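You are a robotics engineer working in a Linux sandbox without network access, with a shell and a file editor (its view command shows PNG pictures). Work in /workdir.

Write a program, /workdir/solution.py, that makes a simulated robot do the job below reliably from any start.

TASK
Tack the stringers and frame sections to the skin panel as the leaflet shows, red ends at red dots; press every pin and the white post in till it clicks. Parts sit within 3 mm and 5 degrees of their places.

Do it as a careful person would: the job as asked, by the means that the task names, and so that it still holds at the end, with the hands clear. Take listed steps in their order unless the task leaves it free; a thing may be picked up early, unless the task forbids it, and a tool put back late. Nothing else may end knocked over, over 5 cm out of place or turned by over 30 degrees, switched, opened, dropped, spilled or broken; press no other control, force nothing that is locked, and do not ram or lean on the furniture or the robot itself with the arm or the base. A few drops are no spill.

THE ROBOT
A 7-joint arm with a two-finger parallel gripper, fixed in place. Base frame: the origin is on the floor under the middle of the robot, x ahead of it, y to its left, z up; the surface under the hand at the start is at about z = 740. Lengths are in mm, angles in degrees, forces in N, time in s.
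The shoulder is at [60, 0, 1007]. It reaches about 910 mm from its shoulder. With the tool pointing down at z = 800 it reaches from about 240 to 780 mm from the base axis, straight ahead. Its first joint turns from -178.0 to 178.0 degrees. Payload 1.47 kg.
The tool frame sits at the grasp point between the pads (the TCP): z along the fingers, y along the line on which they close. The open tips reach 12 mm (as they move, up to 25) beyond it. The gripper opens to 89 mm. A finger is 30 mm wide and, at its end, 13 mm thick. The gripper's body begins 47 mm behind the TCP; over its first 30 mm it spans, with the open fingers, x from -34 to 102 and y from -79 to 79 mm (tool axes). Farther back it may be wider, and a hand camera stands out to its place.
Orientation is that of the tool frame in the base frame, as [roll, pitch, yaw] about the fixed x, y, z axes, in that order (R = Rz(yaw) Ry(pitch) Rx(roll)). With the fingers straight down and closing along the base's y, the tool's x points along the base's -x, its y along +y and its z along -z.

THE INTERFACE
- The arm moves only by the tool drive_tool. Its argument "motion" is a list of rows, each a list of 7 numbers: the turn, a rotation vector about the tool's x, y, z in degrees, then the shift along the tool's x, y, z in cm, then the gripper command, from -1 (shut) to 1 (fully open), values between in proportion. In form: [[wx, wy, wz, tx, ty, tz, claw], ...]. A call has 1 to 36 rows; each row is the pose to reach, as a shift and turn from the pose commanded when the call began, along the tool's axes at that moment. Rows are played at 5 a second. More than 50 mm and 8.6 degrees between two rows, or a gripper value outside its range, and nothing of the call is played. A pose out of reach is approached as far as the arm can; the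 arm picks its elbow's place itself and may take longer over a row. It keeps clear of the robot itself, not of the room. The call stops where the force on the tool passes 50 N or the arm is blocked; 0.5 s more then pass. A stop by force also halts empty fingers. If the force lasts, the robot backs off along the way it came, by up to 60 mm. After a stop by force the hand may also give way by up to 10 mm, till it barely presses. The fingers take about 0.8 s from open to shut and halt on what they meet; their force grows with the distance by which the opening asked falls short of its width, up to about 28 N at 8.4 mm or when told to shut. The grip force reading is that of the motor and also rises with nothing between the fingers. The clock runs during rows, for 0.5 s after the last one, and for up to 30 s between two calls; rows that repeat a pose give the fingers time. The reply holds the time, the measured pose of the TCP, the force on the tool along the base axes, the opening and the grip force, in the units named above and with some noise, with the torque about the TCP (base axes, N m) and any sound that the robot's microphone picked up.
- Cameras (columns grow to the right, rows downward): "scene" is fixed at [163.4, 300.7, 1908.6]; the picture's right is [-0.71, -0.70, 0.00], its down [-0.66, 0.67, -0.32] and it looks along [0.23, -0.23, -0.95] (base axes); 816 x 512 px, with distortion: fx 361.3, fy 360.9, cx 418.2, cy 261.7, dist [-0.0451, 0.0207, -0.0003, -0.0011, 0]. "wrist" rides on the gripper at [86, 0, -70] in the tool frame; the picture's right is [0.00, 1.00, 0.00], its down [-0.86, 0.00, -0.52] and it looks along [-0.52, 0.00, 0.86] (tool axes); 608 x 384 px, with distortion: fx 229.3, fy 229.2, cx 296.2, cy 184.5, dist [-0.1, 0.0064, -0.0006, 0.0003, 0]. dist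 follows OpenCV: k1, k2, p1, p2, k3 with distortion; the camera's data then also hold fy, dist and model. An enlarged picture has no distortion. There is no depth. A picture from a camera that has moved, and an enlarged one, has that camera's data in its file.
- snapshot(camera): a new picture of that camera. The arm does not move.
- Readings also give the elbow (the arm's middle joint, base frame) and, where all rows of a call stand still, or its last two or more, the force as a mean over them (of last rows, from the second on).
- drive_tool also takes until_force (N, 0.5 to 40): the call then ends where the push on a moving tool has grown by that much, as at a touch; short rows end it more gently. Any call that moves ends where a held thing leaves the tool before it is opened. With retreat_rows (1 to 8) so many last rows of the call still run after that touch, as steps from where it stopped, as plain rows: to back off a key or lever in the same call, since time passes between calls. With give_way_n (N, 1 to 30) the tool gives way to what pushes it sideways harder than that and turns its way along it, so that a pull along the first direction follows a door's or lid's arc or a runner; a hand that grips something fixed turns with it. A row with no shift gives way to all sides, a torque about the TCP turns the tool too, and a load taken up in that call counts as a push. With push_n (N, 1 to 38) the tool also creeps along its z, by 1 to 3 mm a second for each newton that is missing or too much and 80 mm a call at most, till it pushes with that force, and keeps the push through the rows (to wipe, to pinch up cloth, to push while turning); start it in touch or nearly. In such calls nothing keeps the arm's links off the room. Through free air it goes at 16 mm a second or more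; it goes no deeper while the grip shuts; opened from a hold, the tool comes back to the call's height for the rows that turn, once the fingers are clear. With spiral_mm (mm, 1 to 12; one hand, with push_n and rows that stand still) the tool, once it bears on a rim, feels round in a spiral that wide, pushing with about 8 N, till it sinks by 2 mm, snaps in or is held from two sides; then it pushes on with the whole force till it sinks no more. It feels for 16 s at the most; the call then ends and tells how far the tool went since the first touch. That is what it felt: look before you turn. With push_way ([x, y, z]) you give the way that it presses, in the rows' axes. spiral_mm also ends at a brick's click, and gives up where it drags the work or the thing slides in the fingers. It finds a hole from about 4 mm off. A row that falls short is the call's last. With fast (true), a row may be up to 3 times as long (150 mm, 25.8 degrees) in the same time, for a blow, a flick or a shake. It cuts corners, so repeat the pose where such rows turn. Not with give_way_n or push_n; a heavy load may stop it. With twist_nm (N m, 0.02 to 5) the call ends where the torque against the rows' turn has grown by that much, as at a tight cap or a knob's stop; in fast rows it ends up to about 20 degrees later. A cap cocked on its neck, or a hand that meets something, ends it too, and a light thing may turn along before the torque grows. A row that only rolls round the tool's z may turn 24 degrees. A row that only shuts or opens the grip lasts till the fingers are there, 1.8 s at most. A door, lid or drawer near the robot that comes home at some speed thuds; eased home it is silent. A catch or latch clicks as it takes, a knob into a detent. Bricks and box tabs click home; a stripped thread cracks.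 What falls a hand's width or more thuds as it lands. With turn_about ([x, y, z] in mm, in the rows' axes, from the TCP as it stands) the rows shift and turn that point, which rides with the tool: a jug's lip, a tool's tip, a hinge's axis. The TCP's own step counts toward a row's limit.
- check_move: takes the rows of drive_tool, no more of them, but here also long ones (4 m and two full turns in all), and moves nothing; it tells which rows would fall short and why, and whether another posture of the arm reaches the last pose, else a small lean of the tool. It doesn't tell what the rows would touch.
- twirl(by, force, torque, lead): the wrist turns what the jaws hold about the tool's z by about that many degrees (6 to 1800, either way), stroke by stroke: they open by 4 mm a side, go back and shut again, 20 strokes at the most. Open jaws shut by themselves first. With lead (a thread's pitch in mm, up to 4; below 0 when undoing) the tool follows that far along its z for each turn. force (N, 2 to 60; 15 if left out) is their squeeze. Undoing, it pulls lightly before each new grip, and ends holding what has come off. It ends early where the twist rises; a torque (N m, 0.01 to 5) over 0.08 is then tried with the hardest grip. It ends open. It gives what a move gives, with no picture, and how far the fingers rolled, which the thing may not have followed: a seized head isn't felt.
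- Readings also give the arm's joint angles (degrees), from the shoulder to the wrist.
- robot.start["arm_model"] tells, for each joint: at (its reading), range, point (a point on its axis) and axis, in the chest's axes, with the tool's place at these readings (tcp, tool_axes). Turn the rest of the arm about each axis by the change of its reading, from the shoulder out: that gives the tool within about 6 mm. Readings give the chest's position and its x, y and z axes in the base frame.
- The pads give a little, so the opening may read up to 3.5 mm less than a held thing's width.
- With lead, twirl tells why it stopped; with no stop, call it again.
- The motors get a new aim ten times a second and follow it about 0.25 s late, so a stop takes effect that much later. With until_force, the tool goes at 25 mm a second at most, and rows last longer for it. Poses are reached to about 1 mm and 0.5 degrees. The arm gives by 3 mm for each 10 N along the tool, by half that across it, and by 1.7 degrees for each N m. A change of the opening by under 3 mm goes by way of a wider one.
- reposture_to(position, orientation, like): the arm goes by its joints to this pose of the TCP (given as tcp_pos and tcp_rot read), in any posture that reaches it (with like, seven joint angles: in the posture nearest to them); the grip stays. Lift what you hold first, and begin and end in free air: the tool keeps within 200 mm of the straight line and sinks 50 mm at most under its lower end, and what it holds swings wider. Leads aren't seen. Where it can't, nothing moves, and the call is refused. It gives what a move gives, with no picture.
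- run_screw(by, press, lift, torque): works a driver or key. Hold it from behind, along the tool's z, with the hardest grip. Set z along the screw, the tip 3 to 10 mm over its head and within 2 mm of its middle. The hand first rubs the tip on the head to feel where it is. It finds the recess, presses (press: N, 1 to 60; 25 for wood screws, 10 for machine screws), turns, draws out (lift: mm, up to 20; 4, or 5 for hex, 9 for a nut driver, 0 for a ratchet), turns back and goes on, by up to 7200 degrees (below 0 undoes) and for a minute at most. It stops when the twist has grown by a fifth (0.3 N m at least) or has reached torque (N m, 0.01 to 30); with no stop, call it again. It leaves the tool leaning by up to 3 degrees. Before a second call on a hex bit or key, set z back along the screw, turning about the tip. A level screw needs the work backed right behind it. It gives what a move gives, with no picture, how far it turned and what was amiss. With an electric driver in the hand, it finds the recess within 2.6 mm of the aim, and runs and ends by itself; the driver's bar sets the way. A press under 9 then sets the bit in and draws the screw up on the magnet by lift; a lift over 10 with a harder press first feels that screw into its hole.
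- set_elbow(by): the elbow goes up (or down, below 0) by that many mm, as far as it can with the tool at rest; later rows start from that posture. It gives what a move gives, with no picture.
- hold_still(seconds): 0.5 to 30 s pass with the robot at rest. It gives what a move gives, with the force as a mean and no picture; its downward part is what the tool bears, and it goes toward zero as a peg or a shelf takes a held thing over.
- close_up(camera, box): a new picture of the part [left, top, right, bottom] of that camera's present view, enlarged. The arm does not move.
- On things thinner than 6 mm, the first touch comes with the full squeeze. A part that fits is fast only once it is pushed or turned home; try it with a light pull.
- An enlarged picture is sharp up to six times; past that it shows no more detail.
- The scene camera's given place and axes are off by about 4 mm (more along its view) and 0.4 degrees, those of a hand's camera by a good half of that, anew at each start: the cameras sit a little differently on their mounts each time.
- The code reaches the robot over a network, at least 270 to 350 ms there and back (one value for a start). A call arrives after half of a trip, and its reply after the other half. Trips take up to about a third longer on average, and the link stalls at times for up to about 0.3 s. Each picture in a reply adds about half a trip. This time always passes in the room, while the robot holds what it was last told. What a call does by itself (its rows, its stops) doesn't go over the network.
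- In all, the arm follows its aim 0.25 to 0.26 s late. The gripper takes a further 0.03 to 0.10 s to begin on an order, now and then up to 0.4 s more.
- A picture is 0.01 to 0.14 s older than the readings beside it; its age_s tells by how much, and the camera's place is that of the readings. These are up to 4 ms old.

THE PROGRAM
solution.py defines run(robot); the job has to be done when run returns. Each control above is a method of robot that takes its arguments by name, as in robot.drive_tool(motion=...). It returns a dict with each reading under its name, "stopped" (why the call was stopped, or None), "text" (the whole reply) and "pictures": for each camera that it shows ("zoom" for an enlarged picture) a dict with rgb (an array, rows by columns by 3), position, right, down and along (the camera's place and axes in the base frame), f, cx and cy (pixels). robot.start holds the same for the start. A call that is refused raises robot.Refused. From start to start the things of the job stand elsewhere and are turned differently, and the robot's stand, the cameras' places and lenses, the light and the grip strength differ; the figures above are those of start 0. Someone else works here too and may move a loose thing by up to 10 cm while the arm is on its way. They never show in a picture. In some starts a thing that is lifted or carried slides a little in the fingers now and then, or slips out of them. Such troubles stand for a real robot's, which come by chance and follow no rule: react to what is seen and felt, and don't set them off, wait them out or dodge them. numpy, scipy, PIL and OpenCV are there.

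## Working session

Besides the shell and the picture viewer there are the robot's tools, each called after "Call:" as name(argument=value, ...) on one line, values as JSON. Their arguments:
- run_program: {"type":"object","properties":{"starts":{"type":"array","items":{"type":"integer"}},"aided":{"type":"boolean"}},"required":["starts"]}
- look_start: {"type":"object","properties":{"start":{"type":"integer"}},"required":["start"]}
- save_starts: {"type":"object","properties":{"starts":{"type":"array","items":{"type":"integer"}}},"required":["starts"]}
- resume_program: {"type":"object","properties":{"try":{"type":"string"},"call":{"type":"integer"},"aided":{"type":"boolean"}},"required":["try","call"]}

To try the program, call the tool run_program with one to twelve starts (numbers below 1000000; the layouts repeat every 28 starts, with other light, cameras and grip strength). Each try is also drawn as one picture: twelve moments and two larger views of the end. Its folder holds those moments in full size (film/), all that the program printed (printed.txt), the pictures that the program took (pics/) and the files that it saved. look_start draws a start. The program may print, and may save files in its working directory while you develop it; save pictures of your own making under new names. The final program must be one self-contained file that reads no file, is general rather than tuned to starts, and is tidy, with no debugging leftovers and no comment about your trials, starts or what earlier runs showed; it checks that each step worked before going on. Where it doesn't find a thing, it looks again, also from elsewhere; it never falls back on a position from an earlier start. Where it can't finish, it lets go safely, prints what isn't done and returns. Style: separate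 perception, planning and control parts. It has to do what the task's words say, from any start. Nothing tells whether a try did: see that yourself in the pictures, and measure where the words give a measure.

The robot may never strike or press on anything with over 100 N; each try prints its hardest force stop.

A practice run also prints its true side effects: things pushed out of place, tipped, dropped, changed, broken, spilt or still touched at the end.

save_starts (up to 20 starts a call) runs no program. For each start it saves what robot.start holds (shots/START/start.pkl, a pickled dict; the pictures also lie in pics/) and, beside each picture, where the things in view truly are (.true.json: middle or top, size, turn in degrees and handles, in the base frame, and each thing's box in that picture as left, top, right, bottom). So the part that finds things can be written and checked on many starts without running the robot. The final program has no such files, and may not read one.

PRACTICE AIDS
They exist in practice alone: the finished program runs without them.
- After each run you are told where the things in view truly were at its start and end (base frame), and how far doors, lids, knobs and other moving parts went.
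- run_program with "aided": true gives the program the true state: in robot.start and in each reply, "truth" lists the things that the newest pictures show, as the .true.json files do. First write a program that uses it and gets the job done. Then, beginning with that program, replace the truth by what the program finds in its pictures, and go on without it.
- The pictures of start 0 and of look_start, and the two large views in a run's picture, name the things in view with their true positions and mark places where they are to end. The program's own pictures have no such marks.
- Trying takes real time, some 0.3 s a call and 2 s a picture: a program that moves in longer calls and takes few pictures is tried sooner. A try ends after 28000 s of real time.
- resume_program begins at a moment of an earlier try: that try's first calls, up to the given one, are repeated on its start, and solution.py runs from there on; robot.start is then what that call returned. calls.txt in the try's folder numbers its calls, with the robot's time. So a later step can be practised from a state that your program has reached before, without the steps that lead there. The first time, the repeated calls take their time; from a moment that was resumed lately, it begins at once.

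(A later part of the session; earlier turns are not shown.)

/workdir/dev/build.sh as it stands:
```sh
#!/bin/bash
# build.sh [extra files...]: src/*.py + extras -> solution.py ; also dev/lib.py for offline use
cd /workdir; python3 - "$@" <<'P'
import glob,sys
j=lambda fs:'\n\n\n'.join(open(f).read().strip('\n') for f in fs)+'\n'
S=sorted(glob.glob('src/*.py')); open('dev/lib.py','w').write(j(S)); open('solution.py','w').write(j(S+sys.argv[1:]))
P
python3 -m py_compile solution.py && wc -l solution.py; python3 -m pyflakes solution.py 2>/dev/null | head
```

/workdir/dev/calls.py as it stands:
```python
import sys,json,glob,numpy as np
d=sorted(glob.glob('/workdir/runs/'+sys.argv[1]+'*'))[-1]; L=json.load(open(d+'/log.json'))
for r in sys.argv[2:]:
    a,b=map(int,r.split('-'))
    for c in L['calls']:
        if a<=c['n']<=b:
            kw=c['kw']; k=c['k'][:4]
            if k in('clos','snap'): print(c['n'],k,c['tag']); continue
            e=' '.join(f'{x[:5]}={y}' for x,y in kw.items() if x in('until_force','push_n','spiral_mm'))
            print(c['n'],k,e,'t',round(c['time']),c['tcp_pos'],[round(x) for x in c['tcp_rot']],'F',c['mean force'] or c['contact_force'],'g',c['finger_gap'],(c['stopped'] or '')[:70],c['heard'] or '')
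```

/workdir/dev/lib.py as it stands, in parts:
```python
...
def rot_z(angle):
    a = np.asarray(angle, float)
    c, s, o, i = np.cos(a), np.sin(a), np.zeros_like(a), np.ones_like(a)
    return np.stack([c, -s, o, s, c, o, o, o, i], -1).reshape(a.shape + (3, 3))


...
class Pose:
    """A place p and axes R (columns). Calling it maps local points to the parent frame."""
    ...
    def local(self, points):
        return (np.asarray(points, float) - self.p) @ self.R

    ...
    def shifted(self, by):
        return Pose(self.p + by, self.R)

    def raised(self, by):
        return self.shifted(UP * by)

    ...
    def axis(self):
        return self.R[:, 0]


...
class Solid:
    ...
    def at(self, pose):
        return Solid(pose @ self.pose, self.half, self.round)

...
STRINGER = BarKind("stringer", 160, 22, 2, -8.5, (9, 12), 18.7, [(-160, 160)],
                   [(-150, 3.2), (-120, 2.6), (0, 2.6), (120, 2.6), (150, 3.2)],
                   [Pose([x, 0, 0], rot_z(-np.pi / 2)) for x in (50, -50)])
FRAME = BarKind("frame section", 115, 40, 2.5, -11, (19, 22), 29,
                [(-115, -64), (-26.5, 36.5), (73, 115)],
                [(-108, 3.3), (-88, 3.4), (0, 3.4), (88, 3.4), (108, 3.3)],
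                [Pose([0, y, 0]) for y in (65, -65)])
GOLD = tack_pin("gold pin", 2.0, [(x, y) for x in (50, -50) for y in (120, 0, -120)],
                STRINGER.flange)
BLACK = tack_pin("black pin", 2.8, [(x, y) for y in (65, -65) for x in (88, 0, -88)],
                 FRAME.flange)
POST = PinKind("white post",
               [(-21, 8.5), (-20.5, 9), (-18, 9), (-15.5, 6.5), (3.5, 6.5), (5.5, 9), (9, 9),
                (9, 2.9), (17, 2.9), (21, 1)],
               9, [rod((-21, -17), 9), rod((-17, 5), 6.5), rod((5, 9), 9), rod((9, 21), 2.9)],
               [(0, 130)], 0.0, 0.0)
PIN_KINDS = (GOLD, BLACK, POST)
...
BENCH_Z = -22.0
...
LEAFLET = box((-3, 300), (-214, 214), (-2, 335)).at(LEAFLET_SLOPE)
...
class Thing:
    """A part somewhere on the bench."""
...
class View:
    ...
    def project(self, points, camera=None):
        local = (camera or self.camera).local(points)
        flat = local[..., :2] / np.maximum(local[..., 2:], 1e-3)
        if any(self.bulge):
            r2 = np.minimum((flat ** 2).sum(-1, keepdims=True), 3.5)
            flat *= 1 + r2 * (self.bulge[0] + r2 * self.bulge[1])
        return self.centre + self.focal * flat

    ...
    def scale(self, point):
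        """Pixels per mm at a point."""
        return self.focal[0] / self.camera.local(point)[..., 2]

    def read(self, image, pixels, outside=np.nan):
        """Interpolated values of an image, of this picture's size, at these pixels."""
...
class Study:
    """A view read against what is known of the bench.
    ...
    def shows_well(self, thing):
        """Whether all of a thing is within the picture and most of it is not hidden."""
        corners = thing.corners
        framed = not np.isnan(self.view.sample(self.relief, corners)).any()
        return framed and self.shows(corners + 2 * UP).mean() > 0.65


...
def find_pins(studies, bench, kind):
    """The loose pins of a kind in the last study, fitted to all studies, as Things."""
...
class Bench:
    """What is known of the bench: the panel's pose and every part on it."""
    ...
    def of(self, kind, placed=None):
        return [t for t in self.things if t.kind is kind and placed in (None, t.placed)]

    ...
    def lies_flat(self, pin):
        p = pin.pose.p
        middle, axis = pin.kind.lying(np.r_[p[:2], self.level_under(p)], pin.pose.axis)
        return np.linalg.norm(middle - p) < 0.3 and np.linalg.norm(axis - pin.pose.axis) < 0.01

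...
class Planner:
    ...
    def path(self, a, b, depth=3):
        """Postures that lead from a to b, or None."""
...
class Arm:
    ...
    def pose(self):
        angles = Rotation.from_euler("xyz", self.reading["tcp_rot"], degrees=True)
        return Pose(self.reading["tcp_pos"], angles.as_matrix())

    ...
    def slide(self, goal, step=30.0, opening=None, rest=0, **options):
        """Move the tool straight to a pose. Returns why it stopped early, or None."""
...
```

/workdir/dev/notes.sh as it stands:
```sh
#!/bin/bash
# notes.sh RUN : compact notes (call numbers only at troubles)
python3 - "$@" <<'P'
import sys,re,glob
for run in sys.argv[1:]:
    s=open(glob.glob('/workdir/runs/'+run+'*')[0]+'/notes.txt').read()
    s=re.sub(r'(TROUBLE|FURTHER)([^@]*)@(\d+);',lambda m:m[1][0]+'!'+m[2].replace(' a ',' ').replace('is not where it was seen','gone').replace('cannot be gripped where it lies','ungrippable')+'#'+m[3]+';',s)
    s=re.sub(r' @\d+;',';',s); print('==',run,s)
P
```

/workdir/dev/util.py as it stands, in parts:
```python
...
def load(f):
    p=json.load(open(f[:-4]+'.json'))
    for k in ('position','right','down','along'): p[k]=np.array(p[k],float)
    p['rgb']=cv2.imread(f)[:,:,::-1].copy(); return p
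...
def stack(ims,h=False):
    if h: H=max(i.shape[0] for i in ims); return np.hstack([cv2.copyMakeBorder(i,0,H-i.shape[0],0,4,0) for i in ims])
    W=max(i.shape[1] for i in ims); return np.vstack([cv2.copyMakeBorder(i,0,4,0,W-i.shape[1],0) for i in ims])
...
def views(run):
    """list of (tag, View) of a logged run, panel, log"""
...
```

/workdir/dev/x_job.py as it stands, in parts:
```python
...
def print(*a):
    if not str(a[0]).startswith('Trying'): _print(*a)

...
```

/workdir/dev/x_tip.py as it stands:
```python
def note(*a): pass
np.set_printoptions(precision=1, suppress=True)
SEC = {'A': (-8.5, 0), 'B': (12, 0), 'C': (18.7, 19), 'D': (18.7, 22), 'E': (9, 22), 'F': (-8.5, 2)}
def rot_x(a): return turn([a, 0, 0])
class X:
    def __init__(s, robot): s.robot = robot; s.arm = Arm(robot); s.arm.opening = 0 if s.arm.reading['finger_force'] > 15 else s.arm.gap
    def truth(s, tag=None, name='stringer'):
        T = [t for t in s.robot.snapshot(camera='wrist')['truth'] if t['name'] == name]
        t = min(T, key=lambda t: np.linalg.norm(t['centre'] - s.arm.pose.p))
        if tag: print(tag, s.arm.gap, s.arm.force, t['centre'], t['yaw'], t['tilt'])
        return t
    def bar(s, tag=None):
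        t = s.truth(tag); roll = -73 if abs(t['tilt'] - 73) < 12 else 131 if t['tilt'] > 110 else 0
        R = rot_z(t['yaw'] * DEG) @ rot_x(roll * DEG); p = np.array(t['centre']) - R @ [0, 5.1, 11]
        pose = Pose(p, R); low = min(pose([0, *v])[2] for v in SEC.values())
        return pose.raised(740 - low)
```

View /workdir/pics/a.png

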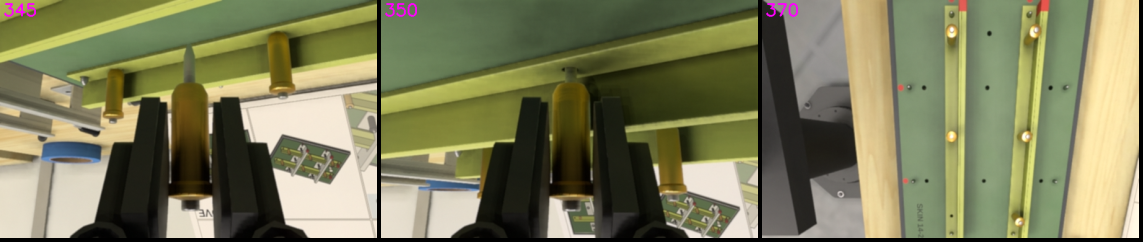

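```bash
cd /workdir && head -c 600 runs/021_start1*/calls.txt; grep -n "^35[5-9]" runs/021_start1*/calls.txt | cut -c1-200; cat > dev/x_e3.py <<'P'
def run(robot):
    x = X(robot); arm = x.arm; arm.opening = 0
    x.truth('start', 'gold tack pin'); a = arm.aim
    for d in (4, 6, 8, 10, 12, 14, 16, 18, 20):
        r = arm.slide(a.raised(-d), 2, rest=2)
        t = x.truth(None, 'gold tack pin')
        print(d, arm.pose.p - a.p, arm.force, arm.reading['ft_torque'], t['centre'], t['tilt'], arm.heard)
        if np.linalg.norm(arm.force) > 32 or arm.heard: break
P
dev/build.sh dev/x_tip.py dev/x_e3.py
```

```text
1 2.1 s reposture_to
2 3.4 s hold_still
3 3.8 s close_up
4 7.3 s reposture_to
5 8.7 s hold_still
6 9.0 s close_up
7 10.9 s reposture_to
8 12.2 s hold_still
9 12.6 s close_up
10 14.9 s reposture_to
11 16.3 s hold_still
12 16.7 s close_up
13 19.0 s reposture_to
14 20.4 s hold_still
15 20.8 s close_up
16 24.7 s reposture_to
17 26.0 s hold_still
18 26.4 s close_up
19 29.9 s reposture_to
20 31.2 s hold_still
21 31.6 s close_up
22 34.7 s reposture_to
23 36.0 s hold_still
24 36.4 s close_up
25 38.6 s reposture_to
26 40.0 s hold_still
27 40.3 s close_up
28 42.7 s reposture_to
29 44.0 s hold_still
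30 4355:355 634.1 s hold_still
356:356 636.7 s drive_tool
357:357 638.0 s drive_tool
358:358 641.0 s drive_tool
359:359 642.3 s hold_still
2147 solution.py
```

Call:
resume_program(try="021_start1", call=357, aided=true)

```text
start 1: the program ran to its end; ended at 650 s after 19 calls; force stops 0; side effects: skin gold0 is still touched; picture: runs/031_start1/film.png
truly, at the start (base frame, mm): stringer middle [486.0, 273.0, 751.0], turned 0.0 degrees; frame section middle [511.0, -203.0, 760.0], turned -90.0 degrees; stringer middle [486.0, 338.0, 751.0], turned 0.0 degrees; frame section middle [511.0, -275.0, 760.0], turned -90.0 degrees; gold tack pin middle [603.0, 447.0, 746.0], turned -161.0 degrees; gold tack pin middle [302.0, 229.0, 746.0], turned -29.0 degrees; gold tack pin middle [451.0, 513.0, 746.0], turned -52.0 degrees; gold tack pin middle [567.0, 515.0, 746.0], turned -81.0 degrees; gold tack pin middle [386.0, 445.0, 746.0], turned 94.0 degrees; gold tack pin middle [746.0, 377.0, 746.0], turned -67.0 degrees; black tack pin middle [567.0, -424.0, 746.0], turned 84.0 degrees; black tack pin middle [725.0, -393.0, 746.0], turned 39.0 degrees; black tack pin middle [365.0, -260.0, 746.0], turned 88.0 degrees; black tack pin middle [435.0, -445.0, 746.0], turned 62.0 degrees; black tack pin middle [729.0, -313.0, 746.0], turned 88.0 degrees; black tack pin middle [648.0, -160.0, 746.0], turned -154.0 degrees
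truly, at the end (base frame, mm): stringer middle [531.0, 33.0, 773.0], turned -90.0 degrees; frame section middle [511.0, -203.0, 760.0], turned -90.0 degrees; stringer middle [432.0, 33.0, 774.0], turned -90.0 degrees; frame section middle [511.0, -275.0, 760.0], turned -90.0 degrees; gold tack pin middle [418.0, 31.0, 778.0], turned 101.0 degrees; gold tack pin middle [404.0, 340.0, 746.0], turned -55.0 degrees; gold tack pin middle [526.0, -87.0, 775.0], turned 83.0 degrees; gold tack pin middle [526.0, 153.0, 775.0], turned 72.0 degrees; gold tack pin middle [386.0, 445.0, 746.0], turned 94.0 degrees; gold tack pin middle [526.0, 33.0, 775.0], turned 68.0 degrees; black tack pin middle [567.0, -424.0, 746.0], turned 84.0 degrees; black tack pin middle [725.0, -393.0, 746.0], turned 39.0 degrees; black tack pin middle [365.0, -260.0, 746.0], turned 88.0 degrees; black tack pin middle [435.0, -445.0, 746.0], turned 62.0 degrees; black tack pin middle [729.0, -313.0, 746.0], turned 88.0 degrees; black tack pin middle [648.0, -160.0, 746.0], turned -154.0 degrees
start 0.0 [-0.1 -0.1  0. ] [416.0, 31.0, 778.0] 102.0 53
4 [-0.8  0.  -4.9] [ 0.3 -0.2  0. ] [0.0, -0.02, 0.01] [416.0, 31.0, 778.0] 53 
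6 [ 0.2 -0.3 -7.5] [-0.1  0.2 -0.2] [0.02, 0.01, -0.02] [416.0, 31.0, 778.0] 53 
8 [-0.7  0.  -9.7] [-0.1  0.1  0.2] [0.0, -0.01, -0.02] [416.0, 31.0, 778.0] 53 
10 [ -0.2  -0.1 -11. ] [0.  0.2 0.4] [-0.01, 0.02, 0.03] [416.0, 31.0, 778.0] 53 
12 [ -0.1   0.1 -13.3] [-0.   0.3 -0.1] [0.02, 0.0, -0.03] [416.0, 31.0, 778.0] 53 
14 [  0.5  -0.1 -15.5] [-0.2  0.   0.3] [0.0, -0.02, -0.01] [416.0, 31.0, 778.0] 53 
16 [  1.2  -0.1 -15.5] [-0.5 -0.2  4.5] [-0.01, -0.02, 0.02] [417.0, 31.0, 778.0] 53 
18 [  2.1   0.1 -15.5] [-0.5 -0.8  7.6] [-0.02, -0.03, -0.02] [418.0, 31.0, 778.0] 53 
20 [  2.2   0.3 -15.6] [-0.5 -0.9 11.2] [-0.02, -0.03, 0.01] [418.0, 31.0, 778.0] 53
```

```bash
cd /workdir && cat > dev/x_e3.py <<'P'
def run(robot):
    x = X(robot); arm = x.arm; arm.opening = 0
    x.truth('start', 'gold tack pin'); a = arm.aim
    def show(d):
        t = x.truth(None, 'gold tack pin')
        print(d, arm.pose.p - a.p, arm.force, arm.reading['ft_torque'], t['centre'], t['tilt'], arm.heard)
    for d, s in ((6, 0), (7, 0), (8, 1), (8.5, 2), (9, 3), (9.5, 4), (10, 5), (11, 5), (12, 5), (13, 5), (14, 5), (16, 5), (18, 5)):
        r = arm.slide(a.shifted([s, 0, -d]), 2, rest=2); show(d)
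        if np.linalg.norm(arm.force) > 32 or arm.heard: break
    arm.slide(a, 4, rest=2); show('up')
    for d in (6, 8, 10, 12, 14, 16, 18, 20):
        r = arm.slide(a.shifted([0, 0, -d]), 2, rest=2); show(d)
        if np.linalg.norm(arm.force) > 28: break
P
dev/build.sh dev/x_tip.py dev/x_e3.py
```

```text
2152 solution.py
```

Call:
resume_program(try="021_start0", call=120, aided=true)

```text
start 0: the program ran to its end; ended at 248 s after 45 calls; force stops 0; side effects: skin gold3 is still touched; picture: runs/032_start0/film.png
truly, at the start (base frame, mm): stringer middle [451.0, 167.0, 751.0], turned 0.0 degrees; frame section middle [476.0, -309.0, 760.0], turned -90.0 degrees; stringer middle [449.0, 230.0, 751.0], turned 1.0 degrees; frame section middle [476.0, -381.0, 760.0], turned -90.0 degrees; gold tack pin middle [277.0, 263.0, 746.0], turned 118.0 degrees; gold tack pin middle [353.0, 345.0, 746.0], turned 118.0 degrees; gold tack pin middle [303.0, 376.0, 746.0], turned 17.0 degrees; gold tack pin middle [393.0, 411.0, 746.0], turned 22.0 degrees; gold tack pin middle [574.0, 378.0, 746.0], turned -160.0 degrees; gold tack pin middle [262.0, 351.0, 746.0], turned -132.0 degrees; black tack pin middle [375.0, -495.0, 746.0], turned 63.0 degrees; black tack pin middle [281.0, -264.0, 746.0], turned -137.0 degrees; black tack pin middle [692.0, -465.0, 746.0], turned 128.0 degrees; black tack pin middle [666.0, -324.0, 746.0], turned 35.0 degrees; black tack pin middle [666.0, -530.0, 746.0], turned 47.0 degrees; black tack pin middle [408.0, -593.0, 746.0], turned 164.0 degrees
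truly, at the end (base frame, mm): stringer middle [496.0, -73.0, 773.0], turned -90.0 degrees; frame section middle [476.0, -309.0, 760.0], turned -90.0 degrees; stringer middle [395.0, -73.0, 773.0], turned -90.0 degrees; frame section middle [476.0, -381.0, 760.0], turned -90.0 degrees; gold tack pin middle [277.0, 263.0, 746.0], turned 118.0 degrees; gold tack pin middle [353.0, 345.0, 746.0], turned 118.0 degrees; gold tack pin middle [303.0, 376.0, 746.0], turned 17.0 degrees; gold tack pin middle [492.0, 47.0, 775.0], turned 58.0 degrees; gold tack pin middle [574.0, 378.0, 746.0], turned -160.0 degrees; gold tack pin middle [262.0, 351.0, 746.0], turned -132.0 degrees; black tack pin middle [375.0, -495.0, 746.0], turned 63.0 degrees; black tack pin middle [281.0, -264.0, 746.0], turned -137.0 degrees; black tack pin middle [692.0, -465.0, 746.0], turned 128.0 degrees; black tack pin middle [666.0, -324.0, 746.0], turned 35.0 degrees; black tack pin middle [666.0, -530.0, 746.0], turned 47.0 degrees; black tack pin middle [408.0, -593.0, 746.0], turned 164.0 degrees
start 0.0 [-0.1 -0.3  0.3] [491.0, 47.0, 781.0] 58.0 1
6 [ 0.7 -1.1 -5.6] [ 0.2 -0.  -0.3] [0.0, 0.01, -0.01] [491.0, 47.0, 781.0] 1 
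7 [ 0.9 -1.1 -5.8] [-0.1 -0.1  2. ] [-0.01, -0.03, 0.0] [491.0, 47.0, 781.0] 1 
8 [ 2.3 -1.  -6.1] [-0.4 -0.3  4.6] [0.01, 0.03, -0.03] [492.0, 47.0, 781.0] 2 
8.5 [ 2.3 -1.  -6.1] [-1.  -0.1  5.5] [0.0, 0.06, 0.02] [492.0, 47.0, 781.0] 2 
9 [ 3.8 -0.9 -6.1] [-1.  -0.1  5.8] [0.0, 0.08, -0.02] [492.0, 47.0, 780.0] 3 
9.5 [ 5.2 -0.7 -6.2] [-0.8 -0.3  7.1] [-0.02, 0.05, 0.0] [493.0, 47.0, 780.0] 5 
10 [ 6.1 -0.8 -6.1] [-1.7 -0.1  7.2] [-0.02, 0.06, 0.0] [493.0, 47.0, 780.0] 6 
11 [ 7.  -0.9 -6.3] [-1.8  0.2  9.4] [0.01, 0.14, 0.01] [494.0, 48.0, 780.0] 7 
12 [ 7.  -0.7 -6.3] [-1.8 -0.1 11.1] [-0.03, 0.12, -0.03] [494.0, 48.0, 780.0] 7 
13 [ 7.2 -0.6 -6.4] [-2.2 -0.  13.5] [0.0, 0.16, 0.01] [494.0, 48.0, 780.0] 8 
14 [ 7.7 -0.2 -6.5] [-3.2 -0.4 15.7] [0.0, 0.17, 0.01] [494.0, 48.0, 780.0] 8 
16 [ 7.9 -0.2 -6.8] [-4.3  0.3 19.9] [-0.01, 0.25, 0.01] [494.0, 48.0, 779.0] 9 
18 [ 8.4  0.1 -7.2] [-5.3 -0.6 23.9] [-0.02, 0.29, -0.02] [494.0, 48.0, 779.0] 9 
up [ 0.5 -0.1 -0.2] [-0.1 -0.   0.2] [0.0, 0.02, 0.03] [491.0, 47.0, 779.0] 1 
6 [ 0.5 -0.7 -5.9] [ 0.3 -0.1 -0.1] [-0.01, -0.01, -0.01] [491.0, 47.0, 779.0] 1 
8 [ 0.6 -0.8 -7.7] [ 0.1 -0.3 -0.1] [-0.02, 0.0, 0.0] [491.0, 47.0, 779.0] 1 
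10 [ 1.3 -0.7 -7.6] [-0.8 -0.   4.3] [0.0, 0.07, 0.02] [491.0, 47.0, 779.0] 1 
12 [ 2.2 -0.4 -7.7] [-1.2  0.1  8.5] [0.0, 0.09, 0.0] [492.0, 47.0, 779.0] 3 
14 [ 2.2 -0.3 -9.7] [-1.5 -0.2  8.4] [0.01, 0.1, 0.03] [492.0, 47.0, 777.0] 3 
16 [  1.6  -0.5 -11.3] [-1.5  0.   8. ] [0.01, 0.11, -0.02] [492.0, 47.0, 775.0] 2 snap
18 [  1.8  -0.4 -11.5] [-3.3 -0.4 12.7] [0.01, 0.18, -0.02] [492.0, 47.0, 775.0] 2 snap
20 [  1.8  -0.4 -11.6] [-5.9 -0.9 18.4] [-0.02, 0.26, -0.02] [492.0, 47.0, 775.0] 2 snap
```

```bash
cd /workdir; dev/notes.sh 021_start6 021_start7 | grep -n "survey" | cut -c1-300; cat dev/t7.py; python3 - <<'P'
import sys; sys.path.insert(0,'dev')
from lib import *; from util import *
ims=[]
for run,p,ax in (('021_start6',(156,597,768),None),('021_start7',(328,155,756),None)):
    V,P,L=views(run); row=[]
    print(P.local(np.array(p,float)))
    for v in V:
        if v.tag=='survey':
            uv=v.project(np.array(p,float)); h,w=v.rgb.shape[:2]
            if 20<uv[0]<w-20 and 20<uv[1]<h-20:
                im=cv2.getRectSubPix(v.rgb.astype(np.uint8)[...,::-1].copy(),(90,90),tuple(map(float,uv))); im=cv2.resize(im,None,fx=2.5,fy=2.5,interpolation=cv2.INTER_CUBIC); cv2.putText(im,str(v.n),(3,15),0,.5,(255,0,255),1); row.append(im)
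    ims.append(stack(row[:7],True))
cv2.imwrite('pics/a.png',stack(ims))
P
```

```text
2:survey s2 g4 f2 b5 w1; bar 0.3; bar 0.0; 
12:survey s0 g0 f2 b6 w1; 
13:survey s0 g0 f2 b6 w1; 
14:survey s0 g0 f2 b6 w1;
17:survey s2 g5 f2 b6 w1; bar 0.6; bar 0.6; 
24:survey s0 g0 f2 b5 w2; 
25:survey s0 g0 f2 b6 w1; 
26:survey s0 g0 f2 b6 w1;
import sys,time; sys.path.insert(0,'dev')
from lib import *; from util import *
for run in sys.argv[1:]:
    V,P,L=views(run); out=[]; H=[v for v in V if v.tag=='hand' and 'p' in v.meta['kind']]
    for u,v in zip(H[::2],H[1::2]):
            k={x.name:x for x in PIN_KINDS}[v.meta['kind']]; a,f,s,s2=movement_in_hand(u,v,k,Pose(*v.meta['hold']))
            out.append(f'{k.name[0]}{a:.1f}/{f/DEG:.1f}/{s*100:.0f},{s2*100:.0f}')
    print(run,*out)
[ 21.8220009  383.9375293    6.44519749]
[-148.31410976  122.15545584   -6.15819466]
```

View /workdir/pics/a.png

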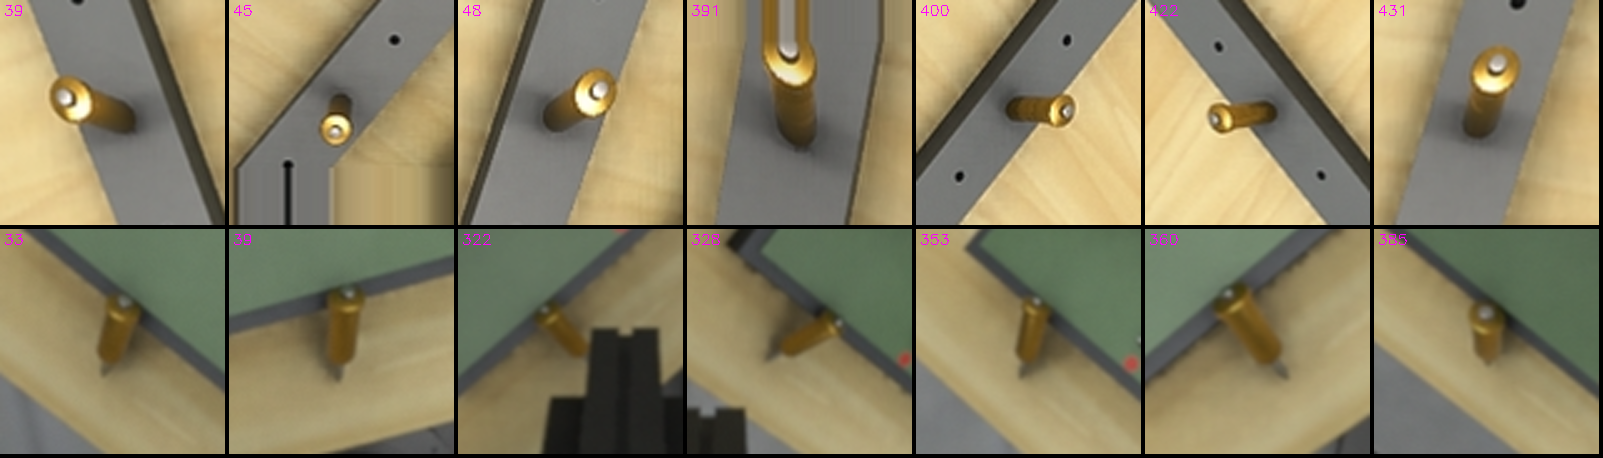

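```bash
cd /workdir && cat dev/t3.py; ls runs | tr '\n' ' '; cat > dev/t10.py <<'P'
import sys; sys.path.insert(0,'dev')
from lib import *; from util import *
ims=[]
for run,p in (('021_start6',(156,597,768)),('021_start7',(328,155,756))):
    V,P,L=views(run); row=[]; p=np.array(p,float); B=Bench(P)
    for v in V:
        if v.tag=='survey' and len(row)<6:
            S=Study(v,B)
            uv=v.project(p); h,w=v.rgb.shape[:2]
            if 20<uv[0]<w-20 and 20<uv[1]<h-20:
                crop=lambda a:cv2.resize(cv2.getRectSubPix(a,(70,70),tuple(map(float,uv))),None,fx=2.5,fy=2.5,interpolation=cv2.INTER_NEAREST)
                l=S.likeness[GOLD]; g=np.dstack([np.nan_to_num(l,nan=.5)*255,np.nan_to_num(l)*255,np.nan_to_num(l)*255]).astype(np.uint8); g[S.foreign]//=2
                row.append(stack([crop(v.rgb.astype(np.uint8)[...,::-1].copy()),crop(g)]))
                F=[t for t in find_pins([S],B,GOLD) if np.linalg.norm(t.pose.p-p)<40]
                print(v.n,'scale %.1f'%v.scale(p),[(t.pose.p.round(),t.pose.axis.round(2),round(t.score,2),S.shows_well(t)) for t in F])
    ims.append(stack(row,True))
cv2.imwrite('pics/a.png',stack(ims))
P
python3 dev/t10.py
```

```text
import sys,time; sys.path.insert(0,'dev')
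from t2 import *
ims=[]; E=[]
for s in map(int,sys.argv[1:]):
    V,P,L,b=prep(s); T=[true_pin(t) for t in L['pins']]; out=[]
    for v in V[13:]:
        S=Study(v,b); F=[f for k in PIN_KINDS for f in find_pins([S],b,k)]
        c=np.array([304,192]); k,p=min(T,key=lambda t:np.linalg.norm(v.project(t[1].p)-c))
        f=min([f for f in F if f.kind is k],key=lambda f:np.linalg.norm(f.pose.p-p.p),default=None)
        if f is None: out.append('MISS'); bad=True
        else:
            e=p.local(f.pose.p); a=np.arccos(np.clip(f.pose.axis@p.axis,-1,1))/DEG; out.append(f'{k.name[0]}{f.score:.2f}'+(f'!{np.linalg.norm(e):.0f}/{a:.0f}' if np.linalg.norm(e)>1.5 or a>2.5 else '')); bad='!' in out[-1] or f.score<.7
            if not bad: E.append((PIN_KINDS.index(k),*e,a))
        for g in F:
            if min(np.linalg.norm(g.pose.p-t[1].p)+99*(t[0] is not g.kind) for t in T)>8 and g is not f and not(g.kind is POST and g.score>.8): bad=True; out.append(f'(x{g.kind.name[0]}{g.score:.2f})')
        if bad: ims.append(cv2.resize(draw(v,F),None,fx=.66,fy=.66,interpolation=cv2.INTER_AREA))
    print(s,*out)
E=np.array(E)
np.set_printoptions(precision=2)
for k in (0,1): print(k,E[E[:,0]==k].mean(0)[1:],E[E[:,0]==k].std(0)[1:])
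ims=ims[:20]
if ims: cv2.imwrite('pics/a.png',stack([stack(ims[i:i+4],True) for i in range(0,len(ims),4)]))
002_start0 003_start0 004_start0 005_start0 006_start0 007_start0 008_start0 009_start0 010_start0 012_start0 013_start0 016_start7 017_start0 017_start10 017_start2 017_start3 017_start5 017_start6 017_start7 017_start8 018_start0 019_start0 020_start0 020_start1 020_start3 021_start0 021_start1 021_start2 021_start6 021_start7 021_start8 022_start8 023_start8 024_start8 025_start8 026_start0 027_start0 028_start0 029_start0 030_start0 031_start1 032_start0 39 scale 1.1 []
45 scale 0.8 []
48 scale 1.1 []
391 scale 1.3 [(array([159., 605., 766.]), array([ 0.1 ,  0.13, -0.99]), np.float64(0.72), False)]
400 scale 0.8 [(array([169., 596., 762.]), array([ 0.47, -0.07, -0.88]), np.float64(0.92), np.False_)]
422 scale 0.8 [(array([151., 617., 761.]), array([-0.11,  0.54, -0.83]), np.float64(0.94), np.False_)]
33 scale 0.9 [(array([328., 159., 746.]), array([-0.96, -0.28, -0.05]), np.float64(0.7), np.False_)]
39 scale 1.0 [(array([328., 151., 746.]), array([-0.97,  0.25, -0.05]), np.float64(0.71), np.False_)]
322 scale 0.8 []
328 scale 0.8 [(array([342., 140., 746.]), array([ 0.84, -0.55, -0.05]), np.float64(0.82), np.False_)]
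353 scale 0.7 [(array([341., 172., 746.]), array([ 0.78,  0.62, -0.05]), np.float64(0.84), np.False_)]
360 scale 1.0 [(array([345., 154., 746.]), array([ 1.  ,  0.  , -0.05]), np.float64(0.76), np.False_)]
```

View /workdir/pics/a.png

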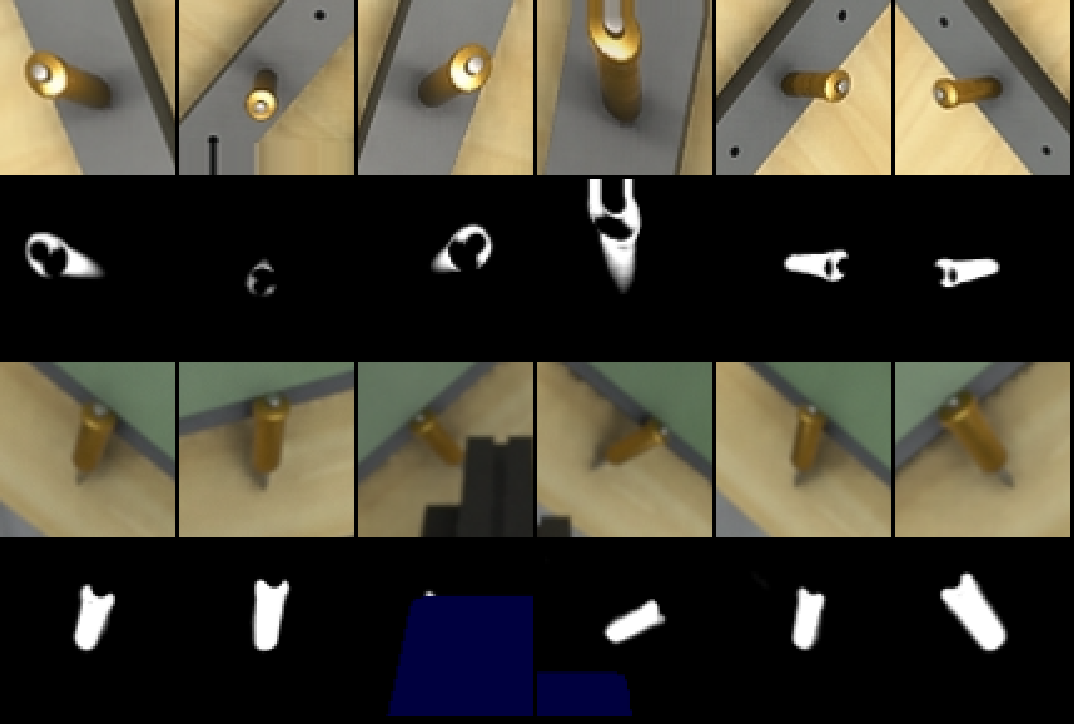

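```bash
cd /workdir && python3 - <<'P'
import json,glob,numpy as np,re
for d in sorted(glob.glob('runs/02[01]_*')):
    L=json.load(open(d+'/log.json')); C=[c for c in L['calls'] if c.get('finger_gap') is not None]; g=None
    for i,c in enumerate(C[1:],1):
        shut = c['k']=='drive_tool' and c['kw']['motion'][1][6]==-1
        if shut and c['finger_gap']>5 and g is None: g=c
        if g is not None and c['k']=='drive_tool' and not shut: g=None
        if g is not None and c['finger_gap']<4:
            print(d[5:],'grip',g['n'],round(g['time']),g['tcp_pos'],'lost',c['n'],c['k'][:5],round(c['time']),c['tcp_pos'],c['heard'],(c['stopped'] or '')[:40]); g=None
P
dev/notes.sh 021_start2 | cut -c1-330 | head -40
```

```text
021_start1 grip 247 449 [298.6, 223.7, 765.8] lost 253 drive 458 [431.0, 312.0, 779.0] None 
021_start1 grip 940 1633 [435.6, 292.1, 768.7] lost 945 drive 1638 [436.1, 293.3, 824.6] None stopped in row 1: the held thing left th
021_start1 grip 1408 2431 [436.6, 293.1, 767.4] lost 1439 drive 2484 [430.2, 292.1, 782.9] None 
021_start1 grip 1737 2990 [436.2, 292.6, 768.2] lost 1741 repos 2997 [431.8, 209.9, 871.1] None the held thing left the tool; the comman
021_start2 grip 851 1478 [498.4, 182.7, 766.5] lost 854 drive 1481 [496.9, 182.2, 822.3] None 
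021_start8 grip 60 102 [484.9, 140.5, 769.8] lost 61 drive 103 [487.3, 141.0, 825.0] None 
021_start8 grip 80 130 [484.7, 205.2, 770.3] lost 82 repos 134 [539.6, -107.4, 846.6] None the held thing left the tool; the comman
== 021_start2 
survey s2 g5 f2 b6 w1; bar 0.5; bar 0.7; 
gold  -149 458 -16 84 D 0.0 0.4 26; m 0.1 -0.7 42 84; in 5.0 3.5; m 0.0 0.4 43 26; press -0.2 snap; 
gold  -172 367 -16 82 D 0.3 0.4 26; m 0.1 -0.9 45 58; in 5.3 3.5; m 0.1 -22.5 44 17; press -0.0 snap; 
gold  -179 173 -16 80 D 0.0 0.9 26; m -4.6 0.4 10 36; T! the gold pin has moved in the fingers #189; 
gold  -50 465 -16 83 D 0.0 0.9 26; m 0.4 -0.7 49 97; in 6.7 3.5; m 0.2 0.7 50 47; press -0.0 snap; 
gold  -80 260 -16 81 D 0.0 2.7 26; m 0.4 -1.4 42 78; in 4.9 3.5; m 0.2 0.0 42 31; press -0.1 snap; 
gold  154 180 -16 82 S 0.0 0.1 26; 
gold  -76 257 -16 81 D 0.0 2.7 26; m 0.3 -1.1 44 76; in 5.5 3.5; m 0.2 -0.4 45 29; press -0.1 snap; 
survey s0 g1 f2 b6 w0; 
gold  227 403 -16 82 S 1.9 0.2 62; 
gold  -78 279 -16 83 D 0.3 2.0 26; m 0.5 -1.3 42 72; in 14.7 3.5; m 0.3 0.9 40 72; in 14.6 3.5; m 0.0 2.2 43 69; in 14.3 3.5; m -0.3 4.0 29 68; in 13.3 3.5; m -0.4 4.9 27 70; in 10.0 3.5; m -0.7 4.4 26 68; in 7.9 3.5; m -1.7 4.4 12 72; T! the gold pin has moved in the fingers #468; 
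gold  -80 260 -16 80 D 0.3 1.9 26; m 0.5 -1.8 41 89; in 5.5 3.5; m 0.0 -0.9 40 31; press -0.0 snap; bar 0.3; bar 0.4; 
black -78 -282 -16 68 S 0.0 0.1 26; T! black pin was not gripped #576; 
black -181 -239 -16 73 D 0.0 0.7 26; m 0.3 -0.7 40 65; in 6.4 3.5; m 0.2 -1.1 38 27; press -0.5 snap; 
black -162 -326 -16 77 S 0.0 0.2 26; 
black -84 264 -16 78 D 0.3 2.4 26; m 0.5 -1.8 38 78; in 5.5 3.5; m 0.2 -0.9 39 22; press -0.4 snap; 
black -83 -220 -16 73 S 0.0 0.2 26; 
black -81 260 -16 77 D 0.3 1.9 26; m 0.5 -1.8 46 86; in 6.4 3.5; m 0.3 -2.7 40 28; press -0.6 snap; 
black -54 -430 -16 73 S 0.0 0.6 26; 
black -78 257 -16 75 S 0.0 0.1 26; 
black -80 260 -16 77 S 0.0 0.1 26; T! black pin does not stay where it is laid #835; 
black -81 259 -16 79 S 0.0 0.1 26; T! black pin has left the fingers #854; T! no place to look from #865; T! no place to look from #870; T! no place to look from #875; T! no place to look from #880; T! no place to look from #885; T! no place to look from #890; 
survey s0 g0 f0 b3 w1; T! no place to look from #926; T! no place to look from #931; T! no place to look from #936; T! no place to look from #941; T! no place to look from #946; T! no place to look from #951; T! no place to look from #956; T! no place to look from #961; 
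survey s0 g0 f0 b3 w0; T! no place to look from #997; T! no place to look from #1002; T! no place to look from #1007; T! no place to look from #1012; T! no place to look from #1017; T! no place to look from #1022; T! no place to look from #1027; T! no place to look from #1032; 
survey s0 g0 f0 b6 w1; T! no place to look from #1065; T! no place to look from #1070; T! no place to look from #1075; T! no place to look from #1080; T! no place to look from #1085; T! no place to look from #1090; T! no place to look from #1095; T! no place to look from #1100;
```

```bash
cd /workdir && python3 dev/calls.py 021_start2 850-872; python3 dev/calls.py 021_start2 569-577; cat dev/t5.py; python3 - <<'P'
import json,glob
L=json.load(open(glob.glob('runs/021_start2*')[0]+'/log.json'))
print(len(L['refused']),L['refused'][:2])
for p in L['pics']:
    if p['tag']=='truth' and p['n']<870 and p['n']>560:
        print(p['n'],[(t['name'][:2],t['centre'],t.get('tilt')) for t in p['truth'] if t['centre'][2]<774 and 'bla' in t['name'] or 'post' in t['name']])
P
```

```text
850 driv until=4 t 1476 [498.4, 182.6, 766.3] [180, 3, 49] F [-0.1, -0.2, 0.3] g 26.5  
851 driv  t 1478 [498.4, 182.7, 766.5] [180, 3, 49] F [0.14, -0.27, -0.02] g 13.9  
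852 hold  t 1479 [498.5, 182.7, 766.5] [180, 3, 49] F [0.14, 0.0, -0.2] g 13.9  
853 clos hand
854 driv  t 1481 [496.9, 182.2, 822.3] [180, 3, 49] F [0.5, -0.1, 0.1] g 0.0  
855 snap truth
856 driv  t 1483 [497.6, 182.5, 822.7] [180, 3, 49] F [-0.1, -0.1, 1.1] g 0.0 stopped in row 1: the held thing left the tool; the commanded pose is  
857 repo  t 1485 [439.8, 149.3, 1030.2] [-180, -14, 30] F [0.4, -0.3, -0.7] g 0.0  
858 hold  t 1486 [440.1, 149.3, 1029.9] [-180, -14, 30] F [-0.01, 0.19, 0.04] g 0.0  
859 clos 
860 hold  t 1488 [440.1, 149.3, 1029.9] [-180, -14, 30] F [-0.01, -0.13, 0.09] g 0.0  
861 clos 
862 repo  t 1495 [540.0, -190.6, 936.6] [169, -20, 35] F [-0.2, 0.2, 0.2] g 0.0  
863 repo  t 1497 [640.0, -533.4, 842.4] [153, -14, 37] F [-0.5, -0.9, -0.3] g 0.0  
864 hold  t 1498 [640.4, -532.6, 842.7] [153, -14, 37] F [0.0, -0.04, 0.05] g 0.0  
865 clos 
866 snap truth
867 driv  t 1502 [640.3, -533.6, 849.9] [153, -14, 37] F [-1.0, 0.0, -0.2] g 0.0  
868 repo  t 1504 [639.2, -534.7, 842.7] [153, -15, 37] F [0.5, 0.1, -0.4] g 0.0  
869 hold  t 1506 [639.8, -534.4, 842.8] [153, -15, 37] F [-0.11, 0.08, 0.19] g 0.0  
870 clos 
871 snap truth
872 driv  t 1508 [639.2, -533.6, 851.1] [153, -15, 37] F [0.5, 0.0, 0.3] g 0.0  
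569 hold  t 1002 [509.4, -356.3, 821.7] [180, 3, 174] F [0.22, 0.06, -0.1] g 26.5  
570 hold  t 1004 [509.4, -356.3, 821.7] [180, 3, 174] F [-0.21, -0.06, 0.22] g 26.5  
571 clos 
572 driv until=10 t 1007 [508.7, -355.2, 783.9] [180, 3, 174] F [-1.4, 0.2, -0.8] g 26.5  
573 driv  t 1008 [509.0, -355.2, 784.2] [180, 3, 174] F [-0.25, -0.02, 0.04] g 26.5  
574 driv until=4 t 1010 [509.7, -356.0, 768.3] [180, 3, 174] F [0.1, 0.2, -0.2] g 26.5  
575 driv  t 1011 [509.8, -356.3, 768.2] [180, 3, 174] F [0.24, -0.28, -0.13] g 26.5  
576 driv  t 1013 [508.9, -355.9, 821.9] [180, 3, 174] F [-0.4, -0.1, 0.6] g 26.5  
577 snap truth
import sys,time; sys.path.insert(0,'dev')
from lib import *; from util import *
def true_bench(s):
    st=pickle.load(open(f'/workdir/shots/{s}/start.pkl','rb')); P=true_panel(s); P.p[2]=762; b=Bench(P); b.leaflet=LEAFLET.at(Pose([255,-20,BENCH_Z]))
    T={}
    for c in ('scene','wrist'):
        for t in json.load(open(f'/workdir/shots/{s}/pics/000_{c}.true.json'))['things']: T[tuple(t['centre'])]=t
    for t in T.values():
        if 'pin' in t['name'] or 'post' in t['name']:
            k,p=true_pin(t)
            if t['tilt']>=86 and t['tilt']<=91 and p.p[2]<751: p=pose_along(*k.lying(np.r_[p.p[:2],740],p.axis))
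            b.things.append(Thing(k,p))
    return Kinematics(st),b
if __name__=='__main__':
  for s in map(int,sys.argv[1:]):
    kin,b=true_bench(s); P=b.panel; out=[]; t0=time.time()
    for kind in (STRINGER,GOLD,FRAME,BLACK,POST):
        for place in kind.places:
            place=P@place
            if isinstance(kind,BarKind): b.things.append(Thing(kind,place,placed=True)); continue
            L=b.of(kind,False); tag='?'
            cache={}
            def extra(h):
                if id(h) not in cache: cache[id(h)]=g.setting(h,place)
                return cache[id(h)].cost if cache[id(h)] else np.inf
            H=setting_holds(kind); th=None
            for t in L:
                g=GraspPlanner(kin,b,t); h,v=g.best_taking(H,None,extra)
                if h: th=t; i=[x.cost for x in H].index(h.cost); tag=f'{i}'; break
            if th is None:
                for t in L:
                    g=GraspPlanner(kin,b,t); h,v=g.best_taking(carrying_holds(kind))
                    if h: th=t; tag='E' if h.width>30 else 'S'; tag+='' if g.laying(h,v.posture)[1] else '!'; break
            if th is None and L: th=L[0]; tag='X'+str(P.local(th.pose.p).round())
            if th is None: th=Thing(kind,place); b.things.append(th)
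            g=GraspPlanner(kin,b,th); extra(H[0]); v=cache[id(H[0])]
            if v is None: tag+=f'({wrap(bearing(v.pose.axis)-bearing(P.axis))/DEG:.0f},{v.shortfall:.0f},{v.cost:.1f})' if v else '(none)'
            if not g.pressing(place): tag+='P!'
            out.append(tag); th.pose=place; th.placed=True
    print(s,*out,round(time.time()-t0))
0 []
577 [('bl', [724.0, -543.0, 746.0], 87), ('bl', [420.0, -398.0, 746.0], 87), ('bl', [504.0, -356.0, 746.0], 88), ('bl', [401.0, -313.0, 746.0], 87), ('bl', [498.0, -292.0, 746.0], 87), ('bl', [528.0, -503.0, 746.0], 87)]
836 [('bl', [724.0, -543.0, 746.0], 87), ('bl', [504.0, -356.0, 746.0], 88), ('bl', [502.0, 187.0, 746.0], 88)]
855 [('bl', [724.0, -543.0, 746.0], 87), ('bl', [504.0, -356.0, 746.0], 88), ('bl', [487.0, 174.0, 746.0], 87)]
866 [('bl', [724.0, -543.0, 746.0], 87), ('bl', [504.0, -356.0, 746.0], 88), ('bl', [487.0, 174.0, 746.0], 87)]
```

```bash
cd /workdir && python3 dev/t5.py 2 && cat > dev/t11.py <<'P'
# ghosts: replay note_pins on saved pictures, with the placed state from the notes
import sys,re; sys.path.insert(0,'dev')
from lib import *; from util import *
from multiprocessing import Pool
def state(run,P,n):
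    s=open(glob.glob('/workdir/runs/'+run+'*')[0]+'/notes.txt').read()
    done=[int(m[2]) for m in re.finditer(r'(bar -?[01]\.\d|spiral -?[01]\.\d|press \S+ snap) @(\d+)',s)]
    b=Bench(P); b.leaflet=LEAFLET.at(Pose([255,-20,BENCH_Z]))
    order=[(k,p) for k in (STRINGER,GOLD,FRAME,BLACK,POST) for p in k.places]
    for (k,p),c in zip(order,done):
        if c<n: b.things.append(Thing(k,P@p,placed=True))
    for k,ps in ((FRAME,[(35.3,-236),(35.3,-308)]),(STRINGER,[(10,305),(10,240)])):
        for p in ps[len(b.of(k)):]: b.things.append(Thing(k,P@Pose([*p,-22],rot_z(-np.pi/2 if k is FRAME else 0))@Pose([0,-9 if k is FRAME else -5,0])))
    return b
def one(a):
    run,i=a; V,P,L=DATA[run]; v=V[i]; b=state(run,P,v.n); S=Study(v,b); out=[]
    for k in PIN_KINDS:
        for t in find_pins([S],b,k):
            uv=v.project(t.pose.p); r=int(45*v.scale(t.pose.p))
            im=v.rgb.astype(np.uint8)[...,::-1].copy()
            for q,c in ((t.pose([k.head,0,0]),(0,0,255)),(t.pose([k.point,0,0]),(255,0,0))): cv2.circle(im,tuple(v.project(q).round().astype(int)),2,c,-1)
            im=cv2.resize(cv2.getRectSubPix(im,(2*r,2*r),tuple(map(float,uv))),(130,130))
            cv2.putText(im,f'{v.n} {k.name[0]}{t.score*100:.0f}',(2,12),0,.45,(255,0,255),1)
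            out.append((run,v.n,k.name[0],P.local(t.pose.p),t.score,bool(S.shows_well(t)),bool(b.lies_flat(t)),im))
    return out
if __name__=='__main__':
    DATA={r:views(r) for r in sys.argv[1].split(',')}; hi=int(sys.argv[2])
    jobs=[(r,i) for r in DATA for i,v in enumerate(DATA[r][0]) if v.tag!='hand' and 25<v.n<hi]
    R=[x for o in Pool(8).map(one,jobs) for x in o]; pickle.dump(R,open('/tmp/g.pkl','wb'))
    G=[x for x in R if (abs(x[3][:2])<[135,185]).all() or x[4]<.6 or not x[6]]
    print(len(jobs),len(R),len(G),sum(x[5] for x in G))
    ims=[x[-1] for x in G if x[5]][:48]
    cv2.imwrite('pics/a.png',stack([stack(ims[i:i+12],True) for i in range(0,len(ims),12)]))
P
nproc; time python3 dev/t11.py 021_start2 1070
```

```text
2 0 0 0 1 E S 0 2 E S(none) S S ? 16
2
142 444 207 143
real	1m37.140s
user	2m49.741s
sys	0m7.879s
```

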